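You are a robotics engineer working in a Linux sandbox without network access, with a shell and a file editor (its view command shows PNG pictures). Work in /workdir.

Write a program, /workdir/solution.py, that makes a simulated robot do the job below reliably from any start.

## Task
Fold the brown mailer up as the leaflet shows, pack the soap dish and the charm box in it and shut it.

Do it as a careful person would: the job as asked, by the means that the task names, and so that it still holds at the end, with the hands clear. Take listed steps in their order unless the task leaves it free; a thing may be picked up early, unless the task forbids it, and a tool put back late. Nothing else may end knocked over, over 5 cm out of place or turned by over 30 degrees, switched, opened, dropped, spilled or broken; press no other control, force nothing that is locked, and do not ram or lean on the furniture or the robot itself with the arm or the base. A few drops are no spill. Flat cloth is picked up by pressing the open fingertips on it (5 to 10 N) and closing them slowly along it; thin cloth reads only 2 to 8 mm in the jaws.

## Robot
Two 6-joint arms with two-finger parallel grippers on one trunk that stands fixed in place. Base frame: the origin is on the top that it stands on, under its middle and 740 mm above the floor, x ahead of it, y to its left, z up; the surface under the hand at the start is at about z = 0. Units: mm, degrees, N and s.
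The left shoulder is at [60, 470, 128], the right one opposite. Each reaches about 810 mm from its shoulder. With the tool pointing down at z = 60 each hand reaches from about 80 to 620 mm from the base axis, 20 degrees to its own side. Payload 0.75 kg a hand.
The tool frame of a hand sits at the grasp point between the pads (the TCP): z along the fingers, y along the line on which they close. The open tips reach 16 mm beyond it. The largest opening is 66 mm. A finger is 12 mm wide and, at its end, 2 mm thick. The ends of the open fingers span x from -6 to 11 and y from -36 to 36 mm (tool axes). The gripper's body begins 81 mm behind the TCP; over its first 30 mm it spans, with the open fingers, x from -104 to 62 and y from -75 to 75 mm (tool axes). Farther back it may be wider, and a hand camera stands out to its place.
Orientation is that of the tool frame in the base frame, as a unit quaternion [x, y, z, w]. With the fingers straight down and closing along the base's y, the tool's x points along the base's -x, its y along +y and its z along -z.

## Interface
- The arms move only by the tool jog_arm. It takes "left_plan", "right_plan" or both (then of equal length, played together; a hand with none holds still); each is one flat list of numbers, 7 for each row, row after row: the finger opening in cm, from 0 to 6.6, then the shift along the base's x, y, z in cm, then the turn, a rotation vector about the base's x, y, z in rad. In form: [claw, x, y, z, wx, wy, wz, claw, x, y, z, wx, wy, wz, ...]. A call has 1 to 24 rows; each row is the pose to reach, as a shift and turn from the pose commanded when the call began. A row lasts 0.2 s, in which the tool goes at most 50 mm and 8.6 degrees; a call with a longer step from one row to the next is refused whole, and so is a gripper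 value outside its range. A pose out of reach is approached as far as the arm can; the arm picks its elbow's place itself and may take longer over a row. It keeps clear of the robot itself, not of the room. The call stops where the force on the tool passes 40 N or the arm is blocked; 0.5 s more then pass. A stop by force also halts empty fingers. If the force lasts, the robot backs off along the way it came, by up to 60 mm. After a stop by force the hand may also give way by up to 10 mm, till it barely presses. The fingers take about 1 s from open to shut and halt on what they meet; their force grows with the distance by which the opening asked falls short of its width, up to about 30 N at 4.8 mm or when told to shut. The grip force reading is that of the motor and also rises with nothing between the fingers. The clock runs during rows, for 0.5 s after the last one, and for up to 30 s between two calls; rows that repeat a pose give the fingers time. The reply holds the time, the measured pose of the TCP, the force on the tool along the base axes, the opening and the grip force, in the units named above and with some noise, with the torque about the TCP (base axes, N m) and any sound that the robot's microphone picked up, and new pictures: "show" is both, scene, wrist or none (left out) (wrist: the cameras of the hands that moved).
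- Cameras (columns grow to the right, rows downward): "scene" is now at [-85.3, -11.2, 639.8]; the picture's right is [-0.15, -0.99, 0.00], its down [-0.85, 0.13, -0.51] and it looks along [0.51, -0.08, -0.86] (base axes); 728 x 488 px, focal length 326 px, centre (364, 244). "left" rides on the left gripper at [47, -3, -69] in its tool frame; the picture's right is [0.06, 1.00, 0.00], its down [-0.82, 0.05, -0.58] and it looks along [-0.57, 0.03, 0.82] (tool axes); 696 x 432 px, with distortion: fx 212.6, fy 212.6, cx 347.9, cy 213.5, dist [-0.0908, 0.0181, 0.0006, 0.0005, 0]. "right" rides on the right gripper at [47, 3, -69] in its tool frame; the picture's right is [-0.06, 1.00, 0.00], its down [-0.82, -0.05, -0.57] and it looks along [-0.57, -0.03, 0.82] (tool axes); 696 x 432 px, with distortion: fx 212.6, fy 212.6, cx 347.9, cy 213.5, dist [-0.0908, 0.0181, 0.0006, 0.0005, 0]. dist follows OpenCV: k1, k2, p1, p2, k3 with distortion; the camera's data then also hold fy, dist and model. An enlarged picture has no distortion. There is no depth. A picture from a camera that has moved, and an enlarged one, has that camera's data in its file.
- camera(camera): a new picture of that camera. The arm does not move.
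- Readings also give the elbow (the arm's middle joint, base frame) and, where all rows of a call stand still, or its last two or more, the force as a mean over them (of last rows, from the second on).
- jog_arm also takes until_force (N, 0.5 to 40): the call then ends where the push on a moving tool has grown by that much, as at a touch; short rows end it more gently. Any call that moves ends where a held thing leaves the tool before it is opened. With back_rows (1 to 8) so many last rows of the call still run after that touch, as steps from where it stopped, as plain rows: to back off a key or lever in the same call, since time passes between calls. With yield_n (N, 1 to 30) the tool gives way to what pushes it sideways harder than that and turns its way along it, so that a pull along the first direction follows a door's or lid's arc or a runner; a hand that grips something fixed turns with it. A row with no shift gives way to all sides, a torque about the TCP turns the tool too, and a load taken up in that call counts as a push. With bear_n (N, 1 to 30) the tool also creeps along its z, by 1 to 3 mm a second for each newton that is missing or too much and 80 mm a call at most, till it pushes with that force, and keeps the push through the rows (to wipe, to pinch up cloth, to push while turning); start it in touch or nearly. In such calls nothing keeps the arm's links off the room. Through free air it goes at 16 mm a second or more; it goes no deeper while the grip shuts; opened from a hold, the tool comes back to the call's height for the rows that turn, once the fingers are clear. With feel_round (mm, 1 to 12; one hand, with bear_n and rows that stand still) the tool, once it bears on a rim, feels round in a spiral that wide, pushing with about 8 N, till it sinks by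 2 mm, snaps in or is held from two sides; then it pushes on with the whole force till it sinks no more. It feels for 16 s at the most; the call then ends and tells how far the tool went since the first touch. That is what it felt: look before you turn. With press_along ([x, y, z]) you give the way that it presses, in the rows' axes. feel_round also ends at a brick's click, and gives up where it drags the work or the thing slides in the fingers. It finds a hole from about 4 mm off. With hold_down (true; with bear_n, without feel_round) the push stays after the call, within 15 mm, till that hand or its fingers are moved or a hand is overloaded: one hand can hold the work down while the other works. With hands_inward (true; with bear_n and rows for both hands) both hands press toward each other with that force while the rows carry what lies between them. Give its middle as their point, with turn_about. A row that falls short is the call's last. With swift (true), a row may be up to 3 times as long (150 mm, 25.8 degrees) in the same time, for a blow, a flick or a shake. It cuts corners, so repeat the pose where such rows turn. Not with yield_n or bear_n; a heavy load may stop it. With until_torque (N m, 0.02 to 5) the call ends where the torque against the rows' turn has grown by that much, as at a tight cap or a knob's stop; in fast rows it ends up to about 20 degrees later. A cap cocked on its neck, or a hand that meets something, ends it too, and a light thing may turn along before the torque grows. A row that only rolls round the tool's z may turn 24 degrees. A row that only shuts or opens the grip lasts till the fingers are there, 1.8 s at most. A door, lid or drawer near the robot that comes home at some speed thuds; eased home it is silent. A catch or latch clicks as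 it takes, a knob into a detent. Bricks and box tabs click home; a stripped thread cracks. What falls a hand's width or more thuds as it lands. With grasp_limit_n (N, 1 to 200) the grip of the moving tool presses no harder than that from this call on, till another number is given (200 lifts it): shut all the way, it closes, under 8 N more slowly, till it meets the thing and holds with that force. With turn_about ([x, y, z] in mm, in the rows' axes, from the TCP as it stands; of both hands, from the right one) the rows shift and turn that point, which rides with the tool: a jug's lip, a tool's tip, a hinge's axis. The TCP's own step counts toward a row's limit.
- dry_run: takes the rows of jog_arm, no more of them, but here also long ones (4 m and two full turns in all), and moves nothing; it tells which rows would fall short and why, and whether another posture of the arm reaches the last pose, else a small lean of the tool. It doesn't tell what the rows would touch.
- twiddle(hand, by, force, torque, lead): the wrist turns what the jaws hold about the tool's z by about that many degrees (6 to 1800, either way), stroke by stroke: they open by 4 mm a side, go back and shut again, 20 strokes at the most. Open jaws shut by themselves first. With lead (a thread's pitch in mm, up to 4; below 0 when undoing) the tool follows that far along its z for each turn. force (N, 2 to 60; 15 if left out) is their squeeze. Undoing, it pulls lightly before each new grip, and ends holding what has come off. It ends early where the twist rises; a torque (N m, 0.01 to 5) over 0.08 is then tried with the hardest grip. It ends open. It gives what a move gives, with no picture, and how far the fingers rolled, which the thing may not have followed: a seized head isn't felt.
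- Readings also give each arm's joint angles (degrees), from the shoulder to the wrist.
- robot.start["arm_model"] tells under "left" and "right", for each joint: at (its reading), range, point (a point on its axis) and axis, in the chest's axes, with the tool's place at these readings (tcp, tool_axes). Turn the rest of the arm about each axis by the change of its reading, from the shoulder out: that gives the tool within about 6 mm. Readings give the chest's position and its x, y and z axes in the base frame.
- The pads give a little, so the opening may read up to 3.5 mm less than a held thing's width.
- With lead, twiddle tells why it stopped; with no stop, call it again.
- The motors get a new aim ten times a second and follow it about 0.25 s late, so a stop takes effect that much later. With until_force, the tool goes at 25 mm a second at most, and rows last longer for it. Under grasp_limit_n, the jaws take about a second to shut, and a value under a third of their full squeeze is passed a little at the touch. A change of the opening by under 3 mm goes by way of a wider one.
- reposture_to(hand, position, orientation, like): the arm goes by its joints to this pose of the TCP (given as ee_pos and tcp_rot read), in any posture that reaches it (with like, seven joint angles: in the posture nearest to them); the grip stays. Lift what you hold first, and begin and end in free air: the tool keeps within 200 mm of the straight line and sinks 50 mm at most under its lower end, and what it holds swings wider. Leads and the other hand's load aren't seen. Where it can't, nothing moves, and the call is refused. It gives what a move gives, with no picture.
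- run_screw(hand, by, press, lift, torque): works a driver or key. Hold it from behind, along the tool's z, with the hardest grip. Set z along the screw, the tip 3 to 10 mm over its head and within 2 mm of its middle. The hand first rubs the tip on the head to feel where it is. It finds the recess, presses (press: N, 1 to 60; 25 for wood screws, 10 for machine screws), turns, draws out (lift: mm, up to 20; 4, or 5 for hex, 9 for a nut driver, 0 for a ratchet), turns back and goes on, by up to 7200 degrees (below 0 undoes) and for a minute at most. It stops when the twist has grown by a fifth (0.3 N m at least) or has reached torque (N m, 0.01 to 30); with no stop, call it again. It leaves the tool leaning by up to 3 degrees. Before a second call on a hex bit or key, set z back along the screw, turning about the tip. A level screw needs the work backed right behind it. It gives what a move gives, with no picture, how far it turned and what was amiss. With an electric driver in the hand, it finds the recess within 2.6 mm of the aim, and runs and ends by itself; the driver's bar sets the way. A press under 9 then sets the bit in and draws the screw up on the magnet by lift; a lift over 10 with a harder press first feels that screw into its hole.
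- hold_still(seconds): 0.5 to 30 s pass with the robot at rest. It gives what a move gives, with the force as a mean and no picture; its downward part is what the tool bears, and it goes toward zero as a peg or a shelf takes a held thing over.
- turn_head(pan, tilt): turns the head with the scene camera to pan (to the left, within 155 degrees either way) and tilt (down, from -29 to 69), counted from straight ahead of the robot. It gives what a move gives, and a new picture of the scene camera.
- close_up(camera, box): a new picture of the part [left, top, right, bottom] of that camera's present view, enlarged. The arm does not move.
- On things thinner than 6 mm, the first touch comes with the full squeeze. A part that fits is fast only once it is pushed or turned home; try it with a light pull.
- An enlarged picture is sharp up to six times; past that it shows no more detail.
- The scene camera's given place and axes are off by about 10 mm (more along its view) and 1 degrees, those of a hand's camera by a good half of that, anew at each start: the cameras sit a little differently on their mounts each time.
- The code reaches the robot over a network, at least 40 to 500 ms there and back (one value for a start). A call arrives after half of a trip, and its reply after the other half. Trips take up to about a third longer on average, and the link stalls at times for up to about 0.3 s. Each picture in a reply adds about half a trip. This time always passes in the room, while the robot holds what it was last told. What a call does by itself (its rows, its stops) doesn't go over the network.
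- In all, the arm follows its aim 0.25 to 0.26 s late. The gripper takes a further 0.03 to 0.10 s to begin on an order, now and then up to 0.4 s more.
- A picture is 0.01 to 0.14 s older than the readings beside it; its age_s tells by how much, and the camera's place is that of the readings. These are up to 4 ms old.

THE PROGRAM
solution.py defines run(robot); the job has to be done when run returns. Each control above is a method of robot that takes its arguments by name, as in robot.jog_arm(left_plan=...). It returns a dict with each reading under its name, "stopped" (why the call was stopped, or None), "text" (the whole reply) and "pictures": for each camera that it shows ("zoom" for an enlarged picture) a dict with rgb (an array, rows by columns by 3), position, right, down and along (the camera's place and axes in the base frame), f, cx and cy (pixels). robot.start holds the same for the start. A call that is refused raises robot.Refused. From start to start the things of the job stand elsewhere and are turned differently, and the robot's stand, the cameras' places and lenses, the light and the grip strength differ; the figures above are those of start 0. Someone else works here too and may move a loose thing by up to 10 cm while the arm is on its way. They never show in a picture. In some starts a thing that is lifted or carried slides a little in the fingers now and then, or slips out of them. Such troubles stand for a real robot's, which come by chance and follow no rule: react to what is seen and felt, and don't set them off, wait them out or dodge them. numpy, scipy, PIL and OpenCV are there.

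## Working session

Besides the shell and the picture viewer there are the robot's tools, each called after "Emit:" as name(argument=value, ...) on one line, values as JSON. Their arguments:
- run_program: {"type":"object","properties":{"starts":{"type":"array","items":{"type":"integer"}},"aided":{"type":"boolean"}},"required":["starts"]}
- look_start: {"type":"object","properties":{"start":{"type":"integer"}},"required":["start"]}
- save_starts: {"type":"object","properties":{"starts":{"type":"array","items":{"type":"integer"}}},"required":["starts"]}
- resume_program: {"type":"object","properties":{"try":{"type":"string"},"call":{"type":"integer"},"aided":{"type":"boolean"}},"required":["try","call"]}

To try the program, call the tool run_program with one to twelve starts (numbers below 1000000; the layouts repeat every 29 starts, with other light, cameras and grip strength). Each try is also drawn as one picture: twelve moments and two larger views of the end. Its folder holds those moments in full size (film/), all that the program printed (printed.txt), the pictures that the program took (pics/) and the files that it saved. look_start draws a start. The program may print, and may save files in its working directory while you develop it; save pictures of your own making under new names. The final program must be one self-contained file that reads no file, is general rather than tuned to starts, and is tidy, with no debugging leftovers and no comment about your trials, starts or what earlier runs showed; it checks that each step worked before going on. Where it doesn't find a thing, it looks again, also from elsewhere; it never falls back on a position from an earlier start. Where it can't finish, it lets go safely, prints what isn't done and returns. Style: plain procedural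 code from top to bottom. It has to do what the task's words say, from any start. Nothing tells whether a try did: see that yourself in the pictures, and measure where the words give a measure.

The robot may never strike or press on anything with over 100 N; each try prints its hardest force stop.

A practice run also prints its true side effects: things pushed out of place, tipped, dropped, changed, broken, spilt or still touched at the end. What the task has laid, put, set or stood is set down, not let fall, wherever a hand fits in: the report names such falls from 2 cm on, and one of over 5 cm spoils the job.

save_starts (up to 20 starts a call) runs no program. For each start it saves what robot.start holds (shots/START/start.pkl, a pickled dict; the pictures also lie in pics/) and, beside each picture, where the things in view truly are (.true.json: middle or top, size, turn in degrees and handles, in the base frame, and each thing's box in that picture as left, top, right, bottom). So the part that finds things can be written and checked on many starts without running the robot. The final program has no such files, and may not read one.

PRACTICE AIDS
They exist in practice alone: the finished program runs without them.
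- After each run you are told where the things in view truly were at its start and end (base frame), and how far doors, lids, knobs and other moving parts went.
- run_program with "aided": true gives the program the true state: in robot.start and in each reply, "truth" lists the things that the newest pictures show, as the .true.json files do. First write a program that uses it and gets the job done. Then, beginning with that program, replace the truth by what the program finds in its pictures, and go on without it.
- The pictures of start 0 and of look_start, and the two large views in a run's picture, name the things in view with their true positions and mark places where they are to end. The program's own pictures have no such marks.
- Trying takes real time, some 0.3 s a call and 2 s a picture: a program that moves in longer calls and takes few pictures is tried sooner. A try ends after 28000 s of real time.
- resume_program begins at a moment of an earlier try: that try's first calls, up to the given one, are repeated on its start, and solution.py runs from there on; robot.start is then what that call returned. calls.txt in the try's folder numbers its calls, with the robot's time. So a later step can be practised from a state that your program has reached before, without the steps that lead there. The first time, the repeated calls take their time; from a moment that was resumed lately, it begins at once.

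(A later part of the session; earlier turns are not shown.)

```bash
cd /workdir && cat b_vision.py c_find.py c_track.py c_wares.py; cat fake.py
```

```text
# ---------------------------------------------------------------- pictures

CARD = 3.
EAR = [(85., 60.), (133., 60.), (137.6, 64.5), (137.6, 98.3), (112.5, 111.8), (87., 113.6)]
SIDE = [(85., 58.2), (148.3, 58.2), (149.3, 53.8), (211.5, 50.4), (211.5, 40.5), (214.6, 38.5), (214.6, 20.8),
        (211.5, 18.8)]
LID = [(85., 116.), (78., 116.), (78., 118.7), (86., 119.8), (93.5, 123.5), (102., 130.3), (110., 139.), (119., 151.5),
       (127., 164.8), (127., 201.), (78., 218.), (78., 224.5), (72.5, 227.), (72.5, 257.5), (70., 267.5),
       (62.5, 275.), (52.5, 277.5), (0., 277.5)]
HALF = ([(0., -105.), (6., -106.5), (9.5, -110.), (11., -116.), (85., -116.)] + [(x, -y) for x, y in EAR[::-1] + SIDE]
        + SIDE[::-1] + EAR + LID)
SLOT = np.array([(79.5, 17.9), (84.3, 17.9), (84.3, 41.5), (79.5, 41.5)])


def outline_lines():
    """Points along the flat blank's edges, and the outward normal at each."""
    shapes = [np.array(HALF + [(-x, y) for x, y in HALF[-2:0:-1]])]
    shapes += [(SLOT * [a, b])[::-a * b] for a in (1, -1) for b in (1, -1)]
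    points, normals = [], []
    for shape in shapes:
        for a, b in zip(shape, np.roll(shape, -1, 0)):
            count = int(np.linalg.norm(b - a) * 2) + 1
            points += list(np.linspace(a, b, 2 * count + 1)[1::2])
            normals += [np.array([b[1] - a[1], a[0] - b[0]]) / np.linalg.norm(b - a)] * count
    return cKDTree(points), np.array(normals)


OUTLINE, NORMALS = outline_lines()
NEAREST = OUTLINE.query(np.mgrid[-400:400, -400:400].transpose(1, 2, 0))[1]


def off_outline(points):
    """Signed distance of points in the mailer's frame from the flat blank's outline; negative inside."""
    cell = np.clip(np.rint(points).astype(int) + 400, 0, 799)
    k = NEAREST[cell[..., 0], cell[..., 1]]
    gap = points - OUTLINE.data[k]
    across, whole = np.sum(gap * NORMALS[k], -1), np.linalg.norm(gap, axis=-1)
    return np.where(whole > abs(across) + 1.5, np.sign(across) * whole, across)


def view_of(picture):
    """Place and axes (right, down, along) that a picture's camera is said to have."""
    axes = np.array([picture['right'], picture['down'], picture['along']], float).T
    return np.array(picture['position'], float), Rotation.from_matrix(axes).as_matrix()


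def lens(picture):
    K = np.array([[picture['f'], 0, picture['cx']], [0, picture.get('fy', picture['f']), picture['cy']], [0, 0, 1.]])
    return K, np.array(picture.get('dist', np.zeros(5)), float)


def rays(picture, pixels):
    """Directions, in the camera's axes, in which pixels look."""
    flat = cv2.undistortPoints(np.array(pixels, float).reshape(-1, 1, 2), *lens(picture)).reshape(-1, 2)
    return np.c_[flat, np.ones(len(flat))]


def project(picture, view, points):
    local = (np.reshape(points, (-1, 3)) - view[0]) @ view[1]
    local[:, 2] = np.maximum(local[:, 2], 1.)
    return cv2.projectPoints(local, np.zeros(3), np.zeros(3), *lens(picture))[0].reshape(-1, 2)


def on_level(view, directions, z):
    """Where rays meet the level plane at height z."""
    d = directions @ view[1].T
    return view[0] + d * ((z - view[0][2]) / np.minimum(d[:, 2], -.02))[:, None]


def grey_gains(rgb):
    """Gains that turn the table, the coolest of the large light areas, into a middle grey."""
    light = cv2.blur(rgb, (5, 5)).reshape(-1, 3).astype(float)
    light = light[light.min(1) > .65 * np.percentile(light.min(1), 90)]
    order = np.argsort(light[:, 0] / light[:, 2])
    return np.float32(165 / np.median(light[order[len(order) // 10:len(order) * 2 // 5]], 0))


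def card_mask(rgb):
    """Pixels of the colour of brown card."""
    r, g, b = np.moveaxis(cv2.GaussianBlur(rgb.astype(np.float32), (0, 0), .8), 2, 0)
    return (r - b > .19 * r) & (r > 70) & (g - b > .35 * (r - b)) & (g - b < .85 * (r - b))


def card_edges(rgb):
    """Points on the edges of brown card, to a part of a pixel, but none along the robot's dark parts."""
    warm = cv2.GaussianBlur(rgb[..., 0].astype(np.float32) - rgb[..., 2], (0, 0), .9)
    gx, gy = cv2.Scharr(warm, cv2.CV_32F, 1, 0) / 32, cv2.Scharr(warm, cv2.CV_32F, 0, 1) / 32
    size = np.hypot(gx, gy)
    dark = cv2.morphologyEx(np.uint8(rgb.max(2) < 80), cv2.MORPH_OPEN, np.ones((7, 7)))
    v, u = np.nonzero((size > 5) & (cv2.dilate(dark, np.ones((9, 9))) == 0))
    at, inward = np.c_[u, v], np.c_[gx[v, u], gy[v, u]] / size[v, u, None]

    def sample(image, k):
        return map_coordinates(image, (at + k * inward).T[::-1], order=1)
    before, peak, after = sample(size, -1), size[v, u], sample(size, 1)
    card = np.float32(card_mask(rgb))
    keep = (peak >= before) & (peak > after) & (sample(card, 2.5) > .9) & (sample(card, -2.5) < .6)
    shift = (after - before) / np.maximum(4 * peak - 2 * before - 2 * after, 1e-6)
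    return (at + shift[:, None] * inward)[keep]


def to_mailer(points, pose):
    """Base-frame points in the frame of a mailer that lies at pose (x, y, yaw)."""
    return (points - [pose[0], pose[1], 0.]) @ turn(z=pose[2])


def nudged(view, change):
    """A camera's view shifted (mm) and turned (degrees) along its own axes."""
    return view[0] + view[1] @ change[:3], view[1] @ turn(*change[3:6])


def outline_misses(directions, view, pose):
    """How far the edge points are seen from the blank's outline, as angles in thousandths."""
    points = on_level(view, directions, CARD)
    reach = np.linalg.norm(points - view[0], axis=1)
    return 1000 * off_outline(to_mailer(points, pose)[:, :2]) / reach * np.sqrt(np.minimum(view[0][2] / reach * 1.5, 1))


def robust_fit(misses, start, spread, scales):
    """Least squares that ignores misses far over the scale, with a prior of this spread about zero."""
    x = np.array(start, float)
    for scale in scales:
        for _ in range(4):
            r = misses(x)
            J = np.array([misses(x + 1e-7 * s * e) - r for s, e in zip(spread, np.eye(len(x)))]).T / 1e-7
            w = 1 / (1 + (r / scale) ** 2) ** 2 / scale ** 2 / 4
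            H = (J.T * w) @ J + np.eye(len(x))
            x -= spread * np.linalg.solve(H, (J.T * w) @ r + x / spread)
    return x
# ---------------------------------------------------------------- finding the blank, and the arms' errors

def picture_of(camera):
    """A new picture, with the camera's colour cast taken out."""
    picture = S['robot'].camera(camera=camera)['pictures'][camera]
    gains = S.setdefault(camera + ' gains', grey_gains(picture['rgb']))
    return {**picture, 'rgb': picture['rgb'] * gains}


def from_above(picture, view, image, z, middle, cells, cell):
    """An image of the picture's size, laid on the level z: rows run along y and columns along x."""
    x, y = np.meshgrid(*[m + (np.arange(cells) - cells // 2) * cell for m in middle])
    points = np.c_[x.ravel(), y.ravel(), np.full(x.size, z)]
    pixels = np.float32(project(picture, view, points))
    local = (points - view[0]) @ view[1]
    pixels[np.hypot(local[:, 0], local[:, 1]) > 2 * local[:, 2]] = -9
    return cv2.remap(image, pixels.reshape(cells, cells, 2), None, cv2.INTER_LINEAR)


def rough_pose(picture, view, middle, reach, yaws):
    """The pose, within reach of middle, at which the blank best covers the brown of a picture."""
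    half, cell = 75, 4.
    cells = 2 * (half + int(reach / cell)) + 1
    brown = np.float32(card_mask(picture['rgb']))
    seen = from_above(picture, view, brown - (picture['rgb'].min(2) > 90) * (1 - brown), CARD, middle, cells, cell)
    grid = np.dstack(np.meshgrid(*[(np.arange(2 * half + 1) - half) * cell] * 2))
    best = (-np.inf,)
    for yaw in yaws:
        off = off_outline(grid @ turn(z=yaw)[:2, :2])
        match = cv2.matchTemplate(seen, np.float32((off < 0) * 2. - (off < 30)), cv2.TM_CCORR)
        row, column = np.unravel_index(match.argmax(), match.shape)
        best = max(best, (match.max(), *(middle + (np.array([column, row]) - len(match) // 2) * cell), yaw))
    return np.array(best[1:])


def edge_rays(picture, view, pose, within):
    """Rays to those edges of card that lie near the blank's outline."""
    directions = rays(picture, card_edges(picture['rgb']))
    near = abs(off_outline(to_mailer(on_level(view, directions, CARD), pose)[:, :2])) < within
    return directions[near][::max(1, near.sum() // 300)]


def blank_in(picture):
    """The flat blank's pose and the scene camera's error, or None."""
    view = view_of(picture)
    rough = rough_pose(picture, view, np.array([170., 0.]), 260, range(-180, 180, 3))
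    directions = edge_rays(picture, view, rough, 20)
    if len(directions) < 150:
        return None

    def misses(x):
        return outline_misses(directions, nudged(view, x), rough + x[6:])
    x = robust_fit(misses, np.zeros(9), np.array([8, 8, 14, 1, 1, 1, 30, 30, 10.]), (20, 10, 5, 3, 2))
    return (rough + x[6:], x[:6]) if np.mean(abs(misses(x)) < 4) > .6 else None


def seat_of(hand):
    """Where the hand's camera is said to sit, in the tool's frame."""
    start = S['robot'].start
    p, R = np.array(start[hand + '_ee_pos']), Rotation.from_quat(start[hand + '_tcp_rot']).as_matrix()
    place, axes = view_of(start['pictures'][hand])
    return R.T @ (place - p), R.T @ axes


def joints_in(hand, picture):
    """Joint angles at which a hand's picture was taken."""
    (place, axes), seat = view_of(picture), S[hand]['seat']
    return inverse(hand, place - axes @ seat[1].T @ seat[0], axes @ seat[1].T)


def hand_view(hand, q, errors):
    (p, R), seat = true_pose(hand, q, errors), nudged(S[hand]['seat'], errors[9:])
    return p + R @ seat[0], R @ seat[1]


def look(camera):
    """A new picture, and where its camera truly is."""
    picture = picture_of(camera)
    if camera == 'scene':
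        return picture, nudged(view_of(picture), S['scene error'])
    return picture, hand_view(camera, joints_in(camera, picture), S[camera]['errors'])


def tip_marks(pictures):
    """For both open fingers, the column of the tip's innermost corner and the row of its topmost one."""
    bright = cv2.resize(np.max([p['rgb'].max(2) for p in pictures], 0)[140:230], None, fx=4, fy=4)
    dark = cv2.morphologyEx(np.uint8(bright < .58 * np.median(bright[:, 1240:1540])), cv2.MORPH_OPEN, np.ones((3, 3)))
    marks = []
    for first, inner in ((920, np.max), (1400, np.min)):
        rows, columns = np.nonzero(dark[:, first:first + 460])
        marks += [(inner(columns) + first - 1.5) / 4, (rows.min() - 1.5) / 4 + 140] if len(rows) else [np.nan] * 2
    return np.array(marks)


def arm_errors(hand, pictures, pose):
    """Fit an arm's errors to its camera's pictures of the flat blank and of its own fingertips."""
    spread = np.array([2., 2, 2, 2, 2, 3, 20, 20, 2, 4, 4, 4, .7, .7, .7])
    corners = np.array([TIP + [x, y, 0.] for y in (-34., 34.) for x in (-4.9, 4.9)])
    marks, views, errors = tip_marks(pictures), [], np.zeros(15)

    def misses(x):
        tips = project(pictures[0], nudged(S[hand]['seat'], x[9:]), corners)[range(4), [0, 1, 0, 1]] - marks
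        tips = np.nan_to_num([(tips[0] + tips[2]) / 2, tips[1], tips[3]])
        return np.concatenate([np.repeat(tips, 50)]
                              + [outline_misses(d, hand_view(hand, q, x), pose) for q, d in views])
    for picture in pictures:
        q = joints_in(hand, picture)
        views.append((q, edge_rays(picture, hand_view(hand, q, errors), pose, 15 if views else 60)))
        errors = robust_fit(misses, errors, spread, (20, 8) if views[1:] else (120, 60, 30, 15, 8))
    errors = robust_fit(misses, errors, spread, (5, 3))
    return errors, np.mean(abs(misses(errors)) < 6)


def set_frame(pose):
    S['centre'], S['yaw'] = np.array([pose[0], pose[1], 0.]), pose[2]


def pose_now():
    return np.array([*S['centre'][:2], S['yaw']])


def find_blank():
    """Find the flat blank with the scene camera, turning the head if need be."""
    for pan, tilt in ((0, 66), (-20, 66), (20, 66), (0, 52)):
        S['robot'].turn_head(pan=pan, tilt=tilt)
        picture = picture_of('scene')
        found = blank_in(picture)
        if found:
            return picture, found[0]
    raise Trouble('the flat mailer was not found')


def survey():
    """Find the blank, and learn from pictures of it how far the arms and cameras are off."""
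    set_frame((210., 0., 90.))
    move({hand: [aim(hand, (220, 0, 200), (0, 0), 0, 66, 0)] for hand in HANDS}, step=40)
    for _ in range(3):
        scene, pose = find_blank()
        set_frame((210., np.clip(pose[1], -70, 70), 90.))
        pictures = {hand: [] for hand in HANDS}
        for at, lean, mount in (((200, 0, 190), (0, 0), 0), ((150, 60, 90), (25, 0), -70), ((130, 80, 65), (20, 25), 0),
                                ((150, 0, 110), (10, 0), 0), ((130, -70, 80), (10, -10), 70),
                                ((115, 0, 60), (40, 0), 0)):
            move({hand: [aim(hand, at, lean, mount)] for hand in HANDS}, step=40, wait=2)
            for hand in HANDS:
                pictures[hand].append(picture_of(hand))
        fits = {hand: arm_errors(hand, pictures[hand], pose) for hand in HANDS}
        print(pose, fits)
        if min(share for _, share in fits.values()) > .75:
            break
        move({hand: [aim(hand, (220, 0, 200), (0, 0), 0)] for hand in HANDS}, step=40)
    else:
        raise Trouble('the hand cameras could not be matched to the mailer')
    shift = np.r_[np.mean([errors[6:8] for errors, _ in fits.values()], 0), 0.]
    for hand in HANDS:
        S[hand]['errors'] = fits[hand][0] - np.r_[np.zeros(6), shift, np.zeros(6)]
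        adopt(hand)
    view, error = view_of(scene), blank_in(scene)[1]
    S['scene error'] = error - np.r_[shift @ view[1], 0., 0., 0.]
    set_frame(pose - shift)


def prepare(robot):
    S.update(robot=robot, last=robot.start)
    for hand in HANDS:
        S[hand] = dict(errors=np.zeros(15), seat=seat_of(hand), sag=SAG)
        resync(hand)
        S[hand]['sent'] = reading(hand)[0] + [0., 0., 7.4], DOWN


def table_edge():
    """How far ahead the table reaches."""
    picture, view = look('scene')
    level = from_above(picture, view, picture['rgb'].max(2), 0., (350., 0.), 151, 3.)
    dark = np.nonzero(np.percentile(level, 70, axis=0) < 110)[0]
    return 350. + 3 * (dark[0] - 75) if len(dark) else np.inf


def track_flat(keep=lambda x, y: np.ones(len(x), bool), within=12.):
    """Bring the mailer's pose up to date from the edges of those of its parts that still lie flat."""
    picture, view = look('scene')
    pose = pose_now()
    if within > 20:
        pose = rough_pose(picture, view, pose[:2], within, pose[2] + np.arange(-30, 31, 2))
    directions = rays(picture, card_edges(picture['rgb']))
    x, y, _ = points = to_mailer(on_level(view, directions, CARD), pose).T
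    directions = directions[keep(x, y) & (abs(off_outline(points[:2].T)) < 12)]
    change = robust_fit(lambda c: outline_misses(directions, view, pose + c), np.zeros(3), np.array([15, 15, 6.]),
                        (12, 6, 3, 1.5))
    good = np.sum(abs(outline_misses(directions, view, pose + change)) < 2)
    print('   track', pose + change, pose + change - pose_now(), good, len(directions))
    if good > 40:
        set_frame(pose + change)
    return good > 40
# ---------------------------------------------------------------- following the mailer as it is folded

def mirrored(half):
    return list(half) + [(-x, y) for x, y in half[::-1]]


def panel_table():
    """For each panel of the blank: the panel it hangs on, a point of its hinge, the way out from it, its outline."""
    panels = {'front': ('floor', (0, -56.5), (0, -1), mirrored(HALF[:5] + [(85., -56.5)])),
              'back': ('floor', (0, 56.5), (0, 1), mirrored([(85., 56.5), (85., 116.)])),
              'lid': ('back', (0, 115.6), (0, 1), mirrored([(78., 115.), (78., 224.6)])),
              'tuck': ('lid', (0, 224.6), (0, 1), mirrored([(72.5, 224.)] + LID[13:]))}
    for s in (1, -1):
        inner = [(154., 53.6)] + SIDE[3:]
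        for name, parent, hinge, outline in (
                ('wing', 'lid', 76.4, LID[2:11]), ('back ear', 'back', 85., EAR + [(85., 113.6)]),
                ('front ear', 'front', 85., [(x, -y) for x, y in EAR + [(85., 113.6)]]),
                ('outer', 'floor', 88.3, [(87., 58.2), (148., 58.2), (148., -58.2), (87., -58.2)]),
                ('top', ('outer', s), 147.3, [(147., 53.8), (155., 53.8), (155., -53.8), (147., -53.8)]),
                ('inner', ('top', s), 154.2, inner + [(x, -y) for x, y in inner[::-1]])):
            panels[name, s] = parent, (s * hinge, 0), (s, 0), np.array(outline) * [s, 1]
    return panels


PANELS = panel_table()
FLOOR = np.array(mirrored([(88.3, -56.5), (88.3, 56.5)]))


def faces(angles):
    """Both faces of every panel, as polygons in the mailer's frame, with the creases at these angles."""
    frames, outlines = {'floor': (np.eye(3), 1.6 * UP)}, {'floor': FLOOR}
    for name, (parent, hinge, out, outline) in PANELS.items():
        (R, p), bend, hinge = frames[parent], turn(*angles[name] * np.cross([*out, 0.], UP)), np.array([*hinge, 0.])
        frames[name], outlines[name] = (R @ bend, p + R @ (hinge - bend @ hinge)), np.array(outline)
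    return [outlines[name] @ R.T[:2] + p + z * R[:, 2] for name, (R, p) in frames.items() for z in (-1.4, 1.4)]


def sighting(camera):
    """A new picture without its distortion: where it shows card, and where it shows anything but the robot."""
    picture, view = look(camera)
    K, dist = lens(picture)
    rgb = cv2.undistort(picture['rgb'], K, dist)
    card = card_mask(rgb)
    dark = cv2.morphologyEx(np.uint8((rgb.max(2) < 90) & ~card), cv2.MORPH_OPEN, np.ones((3, 3)))
    return dict(view=view, K=K, card=np.float32(card), valid=np.float32(cv2.dilate(dark, np.ones((5, 5))) == 0))


def shadow(sight, pose, polygons, shrink):
    """The mailer's silhouette in a picture, made smaller by this factor."""
    height, width = (int(size // shrink) for size in sight['card'].shape)
    place, axes = sight['view']
    local = (np.vstack(polygons) @ turn(z=pose[2]).T + [pose[0], pose[1], 0.] - place) @ axes
    local[:, 2] = np.maximum(local[:, 2], 10.)
    pixels = np.int32(np.rint(16 * (((local / local[:, 2:] @ sight['K'].T)[:, :2] + .5) * 2 / shrink - .5)))
    image, first = np.zeros((2 * height, 2 * width), np.uint8), 0
    for polygon in polygons:
        cv2.fillPoly(image, [pixels[first:first + len(polygon)]], 255, shift=4)
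        first += len(polygon)
    return np.float32(cv2.resize(image, (width, height), interpolation=cv2.INTER_AREA)) / 255


def shrunk(sight, key, shrink):
    if (key, shrink) not in sight:
        height, width = (size // shrink for size in sight[key].shape)
        sight[key, shrink] = cv2.resize(sight[key][:height * shrink, :width * shrink], (width, height),
                                        interpolation=cv2.INTER_AREA)
    return sight[key, shrink]


def differences(sights, pose, polygons, shrink):
    return [(shadow(sight, pose, polygons, shrink) - shrunk(sight, 'card', shrink)) * shrunk(sight, 'valid', shrink)
            for sight in sights]


def mismatch(sights, pose, polygons, shrink):
    """The number of pixels in which the silhouette and the pictures disagree."""
    return sum(abs(d).sum() for d in differences(sights, pose, polygons, shrink)) * shrink ** 2


def fit_mailer(sights, pose, angles, loose):
    """The pose and the crease angles that fit the pictures. loose: how far those creases may be off, in degrees."""
    names, polygons = [name for name in PANELS if angles[name] or name in loose], faces(angles)
    steps = [np.array([x, y, yaw]) for x in range(-120, 121, 20) for y in range(-120, 121, 20)
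             for yaw in range(-30, 31, 10)]
    pose = pose + min(steps, key=lambda step: mismatch(sights[:1], pose + step, polygons, 4) + 3 * abs(step).sum())
    spread = np.array([20., 20., 10.] + [loose.get(name, 3.) for name in names])
    prior = np.r_[pose, [angles[name] for name in names]]

    def misses(x, shrink):
        bent = faces({**angles, **dict(zip(names, x[3:]))})
        return np.concatenate([cv2.GaussianBlur(d, (0, 0), 1.5).ravel() for d in differences(sights, x, bent, shrink)])
    x = prior.copy()
    for shrink in (8, 8, 4, 4, 4, 2, 2, 2, 1, 1):
        r, nudges = misses(x, shrink), shrink * np.r_[1., 1., .5, np.full(len(names), 1.5)]
        J = np.array([(misses(x + d, shrink) - misses(x - d, shrink)) / 2 / d.sum() for d in np.diag(nudges)])
        w = .5 / shrink / (1 + (r / .4) ** 2) ** 2
        x -= np.linalg.solve((J * w) @ J.T + np.diag(spread ** -2), (J * w) @ r + (x - prior) / spread ** 2)
    return x[:3], {**angles, **dict(zip(names, x[3:]))}


def stand_clear():
    """Take both hands off to the sides, where their cameras see the mailer."""
    move({hand: [aim(hand, (225, -45, 125), (24, -14), -90, 0, 0, (0, 0, 0))] for hand in HANDS}, step=40, wait=1)


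def locate(loose=()):
    """Look at the mailer and bring its pose up to date. Gives the angles that its creases are seen at."""
    S['sights'] = [sighting(camera) for camera in ('scene',) + HANDS]
    pose, angles = fit_mailer(S['sights'], pose_now(), S['angles'], dict(loose))
    report(pose, angles, loose)
    set_frame(pose)
    return angles
# ---------------------------------------------------------------- finding the two things

WARES = {'soap dish': (90., 56.), 'charm box': (85., 50.)}


def ware_mask(name, rgb):
    """Pixels of the dish's blue, or of the box's pink."""
    r, g, b = np.moveaxis(cv2.GaussianBlur(np.float32(rgb), (0, 0), .7), 2, 0)
    if name == 'soap dish':
        return (b > 1.3 * r + 8) & (g > .95 * r) & (b > 1.2 * g)
    return (r > 1.12 * g + 6) & (b - g > -.25 * (r - g)) & (r > b + 8)


def ware_in(name, picture, view, z=0.):
    """Middle (x, y) and direction of the length of a thing that lies flat at height z, or None."""
    mask = cv2.morphologyEx(np.uint8(ware_mask(name, picture['rgb'])), cv2.MORPH_CLOSE, np.ones((7, 7)))
    found = []
    for contour in cv2.findContours(mask, cv2.RETR_EXTERNAL, cv2.CHAIN_APPROX_NONE)[0]:
        if len(contour) < 30:
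            continue
        points = on_level(view, rays(picture, contour), z + 11)[:, :2]
        middle, size, yaw = cv2.minAreaRect(np.float32(points))
        off = abs(np.sort(size)[::-1] - WARES[name] - 5).max()
        if off < 17 and -150 < middle[0] < 430 and abs(middle[1]) < 580:
            found.append((off, *middle, yaw + 90 * (size[0] < size[1])))
    return np.array(min(found)[1:]) if found else None
# offline joint-limit check: python3 fake.py [x y yaw]
import sys,pickle,io,contextlib
src=open('solution.py').read();exec(compile(src,'solution.py','exec'))
class Fake:
    Refused=Exception
    def __init__(s): s.start=pickle.load(open('shots/16/start.pkl','rb'));s.t=0
    def jog_arm(s,**k):
        r=dict(S['last']);r['stopped']=None;r['text']='';r['time']=r['time']+len(k['left_plan'])/35+.8
        for h in HANDS:
            row=np.array(k[h+'_plan'][-7:]);p0,R0=S[h]['sent'];p=p0+row[1:4]*10;R=Rotation.from_rotvec(row[4:]).as_matrix()@R0
            q=inverse(h,p,R)+S[h]['sag']-STICK*S[h]['way'];p,R,_=forward(h,q)
            r[h+'_ee_pos']=p;r[h+'_tcp_rot']=Rotation.from_matrix(R).as_quat();r[h+'_width']=max(2,S[h]['aim']['grip'])
        return r
def st(*a,**k):pass
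def zoom(*a,**k):pass
def mark(*a,**k):print('mark',a,round(S['last']['time']))
def A(*a):return ''
def settle(*a,**k):pass
def track(*a,**k):pass
def dwell(*a):pass
def fingertip(h):return side_axes(h).T@(S[h]['aim']['at']-S['centre'])
def track_flat(*a,**k):pass
def locate(*a,**k):return S['angles']
def picture_of(*a,**k):pass
def look(c):return None,None
def ware_in(n,*a):return np.array({'soap dish':[146,312,-58.],'charm box':[223,-353,34.]}[n])
def truth_frame():pass
Fake.camera=lambda s,**k:{}
if len(sys.argv)>1:
    _b=begin
    def begin(r):
        w=_b(r);set_frame([float(v) for v in sys.argv[1:]]);[S[h]['aim'].update(aim(h,(190,0,110),(20,0),0)) for h in HANDS];return w
run(Fake());print('time',S['last']['time'])
```

```bash
cd /workdir && cat runs/076_start16/printed.txt | cut -c1-260; ls runs/076_start16 runs/076_start16/pics | head -120
```

```text
   seen [143.9 312.7 122.3] [145.8 314.6 121.3]
   down [-0.7 -0.2 -0.2]
   width 55.2
True
MARK 341 picked t 598.1
  in l[-35.    5.7  27.7] F[4 2 0]w55 Z=115 bw=88 fw=86 liw=97 low=90 lwt=82 rbe=90 rfe=90 riw=97 row=90 rwt=83 [(230, -4, 2, 90.0, 0)]
  set l[-37.8   5.9  12.8] F[3 1 6]w55 Z=115 bw=88 fw=86 liw=97 low=90 lwt=82 rbe=90 rfe=90 riw=97 row=90 rwt=83 [(230, -4, 2, 90.0, 0)]
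True
{'soap dish': array([-39.6,   7.1,   0.9])}
   locate [228.4  -3.9  88.7] [-0.  -1.6 -1.1] front=87 back=88 back ear1=88 front ear1=88 outer1=89 top1=85 inner1=95 back ear-1=88 front ear-1=88 outer-1=92 top-1=85 inner-1=95 | true lbe=90 lfe=90 liw=97 low=90 lwt=82 rbe=90 rfe=90 riw=97 row=90 rwt=83 [(23
MARK 358 packed t 621.6
   seen [ 220.8 -351.    34.5] [ 221.5 -351.3   34.6]
   down [-0.1 -0.1  0.2]
   width 47.9
True
MARK 367 picked t 637.3
  in r[-29.3   6.   26.4] F[ 0  0 -1]w48 Z=115 bw=88 fw=86 lbe=90 lfe=90 liw=97 low=90 lwt=82 riw=97 row=90 rwt=83 [(230, -5, 2, 89.0, 0)]
  set r[-33.3   6.7  12.4] F[0 0 1]w48 Z=115 bw=88 fw=86 lbe=90 lfe=90 liw=97 low=90 lwt=82 riw=97 row=90 rwt=83 [(230, -5, 2, 89.0, 0)]
True
{'soap dish': array([-39. ,   7.2,   1.8]), 'charm box': array([35.3,  9.2, -2.3])}
   locate [228.7  -3.8  88.7] [0.3 0.1 0. ] front=87 back=88 back ear1=88 front ear1=88 outer1=89 top1=85 inner1=95 back ear-1=88 front ear-1=88 outer-1=92 top-1=86 inner-1=95 | true lbe=90 lfe=90 liw=97 low=90 lwt=82 rbe=90 rfe=90 riw=97 row=90 rwt=83 [(230, 
MARK 384 packed t 659.7
  lid r[ -7.   61.  158.3] F[1 0 0]w2 Z=116 bw=88 lbe=90 liw=97 lwt=82 rbe=90 riw=97 row=90 rwt=83 [(229, -4, 2, 89.0, 0)]
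  -15 l[111.2  74.8 122.5] F[ 2  0 -1]w0 r[ -6.4  61.7 158.3] F[-1 -1  0]w2 Z=116 bw=88 lbe=90 lwt=82 rbe=90 rfe=90 riw=97 row=90 rwt=83 [(228, -5, 2, 89.0, 0)]
  30 l[110.   48.1 122.1] F[ 2  3 -2]w0 r[ -5.8  59.  158.2] F[ 0 -2  1]w2 Z=116 bw=88 lbe=90 lwt=82 rbe=90 rfe=90 riw=97 rlwg=34 row=90 rwt=83 [(230, -6, 2, 88.0, 0)]
  60 l[ 98.1  32.  121.3] F[3 2 0]w0 r[ -5.3  58.7 158. ] F[ 0 -1  0]w2 Z=116 bw=88 lbe=90 lwt=82 l=2 rbe=90 rfe=90 riw=97 rlwg=62 row=90 rwt=83 [(230, -7, 2, 88.0, 0)]
  90 l[ 82.   25.4 120.5] F[3 2 0]w0 r[ -5.2  58.7 158. ] F[ 1 -1 -1]w2 Z=116 bw=88 fw=86 lwt=82 l=2 rbe=90 rfe=90 riw=97 rlwg=85 row=90 rwt=83 [(230, -7, 2, 88.0, 0)]
  120 l[ 62.8  22.1 119.8] F[3 2 0]w0 r[ -5.   58.9 158.2] F[ 0 -1  0]w2 Z=116 bw=88 fw=86 lwt=82 l=2 rbe=90 rfe=90 riw=97 rlwg=118 row=90 rwt=83 [(230, -7, 2, 88.0, 0)]
  147 l[ 46.9  32.5 120.8] F[3 1 1]w0 r[ -5.4  61.8 158.2] F[1 0 0]w2 Z=116 bw=88 fw=86 lwt=82 l=2 rbe=90 rfe=90 riw=97 rlwg=145 row=90 rwt=83 [(227, -6, 2, 89.0, 0)]
  dwelt l[ 46.2  32.1 121.3] F[2 0 0]w0 r[ -5.3  62.3 158. ] F[ 0  0 -1]w2 Z=116 bw=88 fw=86 lwt=82 l=2 rbe=90 rfe=90 riw=97 rlwg=145 row=90 rwt=83 [(226, -6, 2, 89.0, 0)]
  wing l[138.9  -9.8 128.4] F[-2 -1 -1]w0 Z=115 bw=88 fw=86 lwt=82 rbe=90 rfe=90 riw=97 rlwg=86 row=90 rwt=83 [(226, -6, 2, 89.0, 0)]
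   locate [225.3  -4.3  89.4] [-3.4 -0.6  0.7] front=87 back=87 lid=2 wing1=84 back ear1=88 front ear1=88 outer1=89 top1=85 inner1=95 back ear-1=88 front ear-1=88 outer-1=91 top-1=85 inner-1=95 | true lbe=90 lfe=90 liw=97 low=90 lwt=82 rbe=90 rfe=90 riw=97 rlw
MARK 416 wing 1 t 709.8
  lid l[ -4.1  62.3 153.5] F[ 1 -1  1]w2 Z=115 bw=88 liw=97 low=90 lwt=82 rbe=90 riw=97 rlwg=86 row=90 rwt=83 [(224, -6, 2, 89.0, 0)]
  -15 l[ -4.6  61.7 153.2] F[0 0 8]w2 r[111.5  74.8 121.7] F[1 1 0]w0 Z=115 bw=88 lfe=90 liw=97 llwg=3 low=90 lwt=82 rbe=90 riw=97 rlwg=86 rwt=83 [(223, -6, 2, 89.0, 0)]
  30 l[ -3.9  58.9 153.5] F[-1 -1  7]w2 r[109.8  49.6 121.9] F[2 3 1]w0 Z=115 bw=88 lfe=90 liw=97 llwg=35 low=90 lwt=82 l=2 rbe=90 riw=97 rlwg=86 rwt=83 [(225, -4, 2, 91.0, 0)]
  60 l[ -3.9  58.9 153.5] F[-1 -1  6]w2 r[ 98.2  30.1 122.2] F[ 2  2 -1]w0 Z=115 bw=88 lfe=90 liw=97 llwg=63 low=90 lwt=82 rbe=90 riw=97 rlwg=86 rwt=83 [(225, -4, 2, 91.0, 0)]
  90 l[ -3.9  59.  153.4] F[ 1 -1  6]w2 r[ 80.9  22.1 122.2] F[2 3 0]w0 Z=115 bw=88 fw=86 lfe=90 liw=97 llwg=88 low=90 lwt=82 rbe=90 rlwg=86 rwt=83 [(225, -4, 2, 91.0, 0)]
  120 l[ -3.8  59.4 153.4] F[ 0 -1  7]w2 r[ 62.7  21.6 122.4] F[ 3  0 -1]w0 Z=115 bw=88 fw=86 lfe=90 liw=97 llwg=116 low=90 lwt=82 rbe=90 rlwg=86 rwt=83 [(225, -4, 2, 91.0, 0)]
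  147 l[ -3.8  59.9 153.5] F[1 1 7]w2 r[ 47.7  31.7 121.8] F[3 0 0]w0 Z=115 bw=88 fw=86 lfe=90 liw=97 llwg=145 low=90 lwt=82 rbe=90 rlwg=86 rwt=83 [(225, -4, 2, 91.0, 0)]
  dwelt l[ -4.   60.8 153.3] F[1 0 7]w2 r[ 46.5  31.5 122.3] F[3 0 0]w0 Z=115 bw=88 fw=86 lfe=90 liw=97 llwg=145 low=90 lwt=82 rbe=90 rlwg=86 rwt=83 [(225, -4, 2, 90.0, 0)]
  wing r[139.6 -10.9 132. ] F[-2 -1  0]w0 Z=115 bw=88 fw=86 lfe=90 liw=97 llwg=86 low=90 lwt=82 riw=97 rlwg=86 rwt=83 [(225, -4, 2, 90.0, 0)]
   locate [224.4  -3.1  90.3] [-1.   1.3  0.9] front=88 back=87 lid=1 wing1=85 back ear1=88 front ear1=88 outer1=89 top1=85 inner1=95 wing-1=86 back ear-1=88 front ear-1=88 outer-1=91 top-1=85 inner-1=95 | true fw=86 lfe=90 liw=97 llwg=86 low=90 lwt=82 rbe=90 
MARK 447 wing 2 t 758.7
  holding l[ 84.4 -38.7  62.8] F[ 0  0 15]w0 Z=115 bw=88 fw=86 lfe=90 liw=97 llwg=86 lwt=82 rfe=90 riw=97 rlwg=86 row=90 rwt=83 [(225, -4, 2, 90.0, 0)]
MARK 452 held t 767.6
  lid l[ 84.7 -38.7  62.7] F[ 0  1 15]w0 r[  8.7  61.3 198.6] F[2 0 0]w2 Z=116 bw=88 fw=86 lfe=90 llwg=86 lwt=82 rfe=90 riw=97 rlwg=86 row=90 rwt=83 [(225, -4, 2, 90.0, 0)]
  30 l[ 84.7 -38.7  62.7] F[ 0  1 16]w0 r[  9.1  42.9 195.5] F[0 0 0]w2 Z=115 bw=88 fw=86 lfe=90 llwg=86 lwt=82 l=3 rfe=90 riw=97 rlwg=86 row=90 rwt=83 tf=26 [(225, -4, 2, 90.0, 0)]
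  60 l[ 84.7 -38.7  62.7] F[ 1  1 15]w0 r[  9.4  32.3 184.9] F[0 1 0]w2 Z=115 bw=88 fw=86 liw=97 llwg=86 lwt=82 l=3 rfe=90 riw=97 rlwg=86 row=90 rwt=83 tf=57 [(225, -5, 2, 90.0, 0)]
  84 l[ 84.7 -38.7  62.7] F[ 1  2 16]w0 r[  9.7  29.2 173. ] F[-3 -1  1]w2 Z=115 bw=88 fw=86 liw=97 llwg=86 lwt=82 l=2 rfe=90 riw=96 rlwg=86 row=90 rwt=83 tf=83 [(226, -5, 2, 91.0, 0)]
  tuck l[ 84.7 -38.6  62.7] F[ 0  1 16]w0 r[ 35.5   1.2 214.4] F[ 1  2 -1]w30 Z=115 bw=88 fw=86 lfe=90 llwg=86 lwt=82 rfe=90 riw=96 rlwg=86 row=90 rwt=83 tf=47 [(226, -5, 2, 91.0, 0)]
MARK 468 creased t 797.1
  (3, 58) l[ 84.7 -38.7  62.7] F[ 0  1 16]w0 r[  9.   32.9 187.3] F[2 2 0]w0 Z=115 bw=88 fw=86 lfe=90 llwg=86 lwt=82 l=7 rfe=90 riw=96 rlwg=86 row=90 rwt=83 tf=47 [(226, -5, 2, 91.0, 0)]
  (12, 78) l[ 84.7 -38.7  62.7] F[ 1  1 15]w0 r[  8.1  11.9 174.3] F[2 2 2]w0 Z=113 bw=91 fw=86 liw=97 llwg=86 lwt=82 l=15 rfe=90 riw=96 rlwg=86 row=90 rwt=83 tf=54 [(226, -5, 2, 91.0, 0)]
  (28, 98) l[ 84.7 -38.7  62.7] F[ 1  1 15]w0 r[  7.9 -21.4 150.6] F[0 0 4]w0 Z=106 bw=91 fw=86 liw=97 llwg=86 lwt=82 l=33 rfe=90 riw=96 rlwg=86 row=90 rwt=83 tf=70 [(226, -5, 2, 91.0, 0)]
  (45, 110) l[ 84.7 -38.7  62.7] F[ 1  1 17]w0 r[  8.3 -43.7 122.3] F[-3 -3  5]w0 Z=95 fw=86 lfe=90 liw=97 llwg=88 lwt=82 l=50 rfe=90 riw=96 rlwg=88 row=90 rwt=83 tf=76 [(225, -5, 2, 90.0, 0)]
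  (58, 114) l[ 84.5 -38.2  62.9] F[-1  2 15]w0 r[  9.7 -48.   93.5] F[0 0 2]w0 Z=81 fw=86 lfe=90 liw=97 llwg=88 lwt=82 l=67 rfe=90 riw=96 rlwg=88 row=90 rwt=83 tf=65 [(216, -1, 2, 85.0, 0)]
  (73, 113) l[ 84.4 -38.2  62.9] F[ 0  0 14]w0 r[ 10.4 -52.7  66.7] F[-2 -3  2]w0 Z=68 fw=86 lfe=90 liw=97 llwg=89 lwt=82 l=81 rfe=90 riw=96 rlwg=89 row=90 rwt=83 tf=62 [(216, 0, 2, 84.0, 0)]
  in l[ 84.4 -38.1  62.9] F[-1  1 16]w0 r[ 10.2 -74.2 106.1] F[ 1  0 -1]w0 Z=89 bw=91 fw=86 lfe=90 llwg=88 lwt=82 l=57 rfe=90 riw=96 rlwg=88 row=90 rwt=83 tf=49 [(215, 0, 2, 84.0, 0)]
MARK 486 tucked t 820.4
  95 l[ 84.3 -38.1  62.9] F[ 0  0 15]w0 r[ 10.1 -32.9  97.3] F[-2 -3  2]w0 Z=104 fw=86 lfe=90 liw=97 llwg=87 lwt=82 l=42 rfe=90 riw=96 rlwg=86 row=90 rwt=83 tf=100 [(215, 0, 2, 84.0, 0)]
   | 
  80 l[ 84.3 -38.1  62.9] F[ 1  1 15]w0 r[ 10.2 -33.3  81.1] F[ 0 -2  3]w0 Z=100 fw=86 lfe=90 liw=97 llwg=88 low=90 lwt=82 l=49 rfe=90 riw=96 rlwg=88 row=90 rwt=83 [(214, 0, 2, 83.0, 0)]
   | 
  70 l[ 84.3 -38.1  62.9] F[ 0  0 15]w0 r[ 10.6 -33.7  71.8] F[-2 -3  2]w0 Z=96 fw=86 lfe=90 liw=97 llwg=88 low=90 lwt=82 l=54 rfe=90 riw=96 rlwg=88 row=90 rwt=83 [(214, 0, 2, 83.0, 0)]
   | 
  60 l[ 84.3 -38.1  62.9] F[ 0  1 14]w0 r[ 10.4 -34.   60.7] F[ 0 -2  2]w0 Z=92 fw=86 lfe=90 liw=97 llwg=88 low=90 lwt=82 l=59 rfe=90 riw=96 rlwg=88 row=90 rwt=83 [(214, 0, 2, 83.0, 0)]
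   | 
  pressed l[ 84.2 -38.   62.9] F[-2  1 14]w0 r[ 13.2 -34.   52.2] F[-2 -4  3]w0 Z=89 fw=86 lfe=90 liw=97 llwg=88 low=90 lwt=82 l=63 rfe=90 riw=96 rlwg=88 row=90 rwt=83 [(213, 1, 2, 83.0, 0)]
   | 
  off l[ 84.  -37.9  62.9] F[-1  1 15]w0 r[ 13.2 -33.  115.2] F[ 1 -1 -1]w0 Z=107 fw=86 lfe=90 liw=97 llwg=86 lwt=82 l=37 rfe=90 riw=96 rlwg=86 row=90 rwt=83 tf=85 [(212, 1, 2, 82.0, 0)]
  end Z=106 lfe=90 liw=97 llwg=86 low=90 lwt=82 l=38 rfe=90 riw=96 rlwg=86 row=90 rwt=83 tf=64 [(203, 0, 2, 79.0, 0)]
runs/076_start16:
calls.txt
film
film.png
loc358.pkl
loc384.pkl
loc416.pkl
loc447.pkl
pics
printed.txt
solution.py
states.pkl

runs/076_start16/pics:
390_right.json
390_right.png
391_scene.json
391_scene.png
393_left.json
393_left.png
406_scene.json
406_scene.png
408_scene.json
408_scene.png
412_left.json
412_left.png
414_scene.json
414_scene.png
415_left.json
415_left.png
416_right.json
416_right.png
417_scene.json
417_scene.png
419_right.json
419_right.png
432_scene.json
432_scene.png
434_scene.json
434_scene.png
438_right.json
438_right.png
440_scene.json
440_scene.png
441_left.json
441_left.png
442_right.json
442_right.png
450_scene.json
450_scene.png
455_scene.json
455_scene.png
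457_scene.json
457_scene.png
459_scene.json
459_scene.png
461_scene.json
461_scene.png
463_scene.json
463_scene.png
465_scene.json
465_scene.png
467_scene.json
467_scene.png
470_scene.json
470_scene.png
472_scene.json
472_scene.png
473_left.json
473_left.png
474_right.json
474_right.png
480_scene.json
480_scene.png
486_scene.json
486_scene.png
488_scene.json
488_scene.png
490_scene.json
490_scene.png
492_scene.json
492_scene.png
494_scene.json
494_scene.png
496_scene.json
496_scene.png
498_scene.json
498_scene.png
501_scene.json
501_scene.png
503_scene.json
503_scene.png
504_left.json
504_left.png
505_right.json
505_right.png
510_scene.json
510_scene.png
517_scene.json
517_scene.png
519_scene.json
519_scene.png
521_scene.json
521_scene.png
523_scene.json
523_scene.png
526_scene.json
526_scene.png
531_scene.json
531_scene.png
533_scene.json
533_scene.png
535_scene.json
535_scene.png
537_scene.json
537_scene.png
539_scene.json
539_scene.png
541_scene.json
541_scene.png
```

View /workdir/runs/076_start16/film.png

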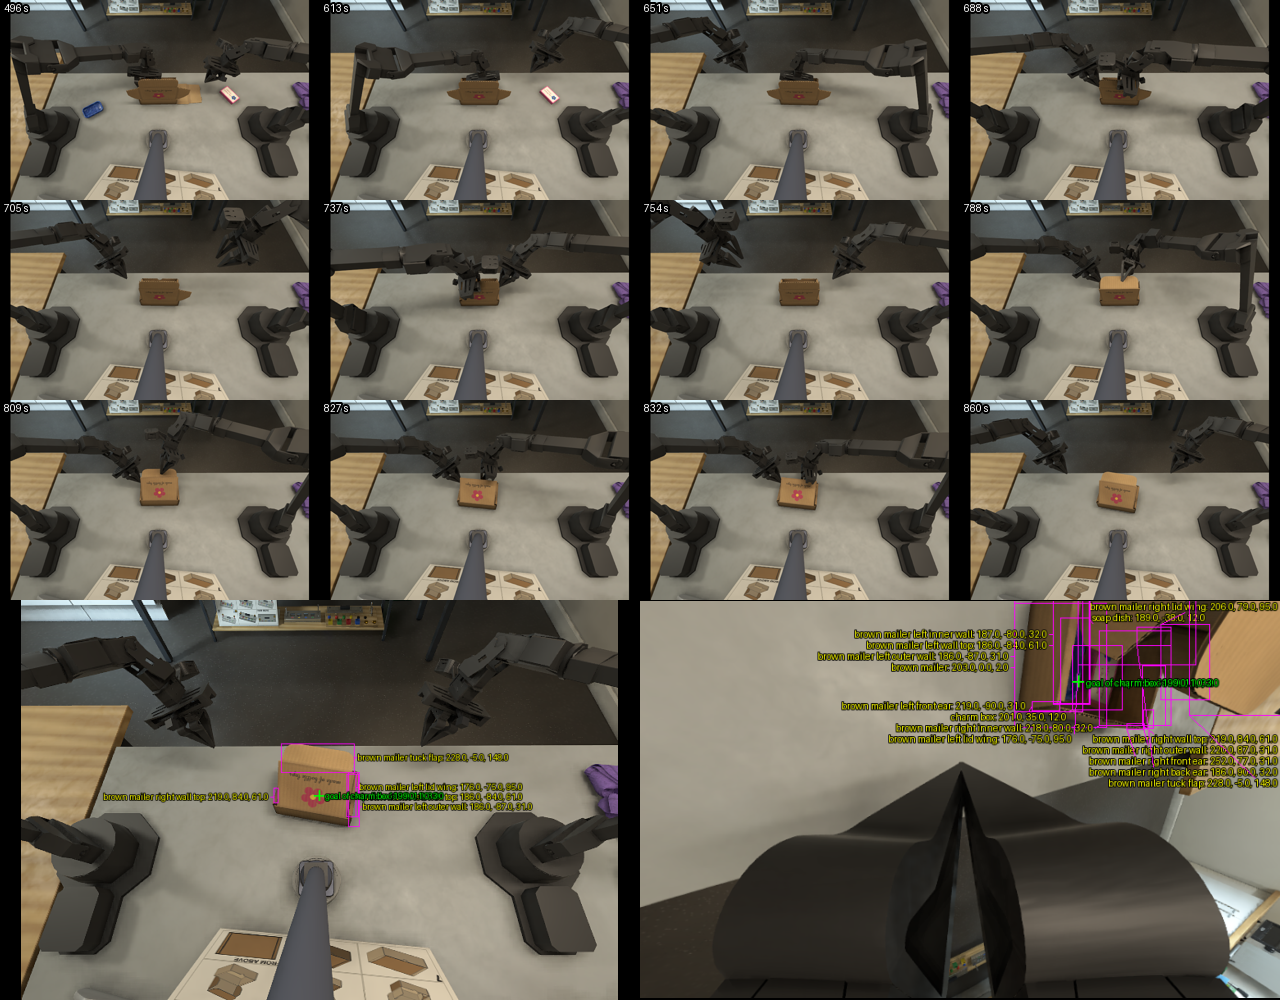

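```bash
cd /workdir && ls -l --time-style=full-iso runs/076_start16 | cut -c30-; ls -l --time-style=full-iso runs/076_start16/pics | sed -n '2p;$p' | cut -c30-; for i in 066 073 074 075; do ls -ld --time-style=full-iso runs/${i}_*/solution.py runs/${i}_*/film.png | cut -c30-; done; tail -5 runs/076_start16/calls.txt | cut -c1-200; nproc
```

```text
801 1970-01-01 00:00:00.000000000 +0000 calls.txt
096 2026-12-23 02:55:53.852431310 +0000 film
678 1970-01-01 00:00:00.000000000 +0000 film.png
372 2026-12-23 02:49:27.766904401 +0000 loc358.pkl
372 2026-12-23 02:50:14.683832319 +0000 loc384.pkl
423 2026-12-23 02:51:29.576420164 +0000 loc416.pkl
443 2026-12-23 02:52:45.564948217 +0000 loc447.pkl
096 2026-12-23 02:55:29.517067755 +0000 pics
850 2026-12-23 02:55:29.524430284 +0000 printed.txt
356 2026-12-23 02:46:14.496396134 +0000 solution.py
757 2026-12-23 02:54:33.810165800 +0000 states.pkl
72 1970-01-01 00:00:00.000000000 +0000 390_right.json
66 1970-01-01 00:00:00.000000000 +0000 562_scene.png
646 1970-01-01 00:00:00.000000000 +0000 runs/066_start16/film.png
149 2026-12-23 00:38:00.488044774 +0000 runs/066_start16/solution.py
259 1970-01-01 00:00:00.000000000 +0000 runs/073_start16/film.png
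748 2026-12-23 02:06:34.178033218 +0000 runs/073_start16/solution.py
653 1970-01-01 00:00:00.000000000 +0000 runs/074_start16/film.png
013 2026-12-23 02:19:22.172384660 +0000 runs/074_start16/solution.py
106 1970-01-01 00:00:00.000000000 +0000 runs/075_start16/film.png
116 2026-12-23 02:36:27.705718148 +0000 runs/075_start16/solution.py
500 841.9 s camera
501 844.2 s jog_arm
502 848.4 s jog_arm
503 859.2 s hold_still
504 859.5 s camera
2
```

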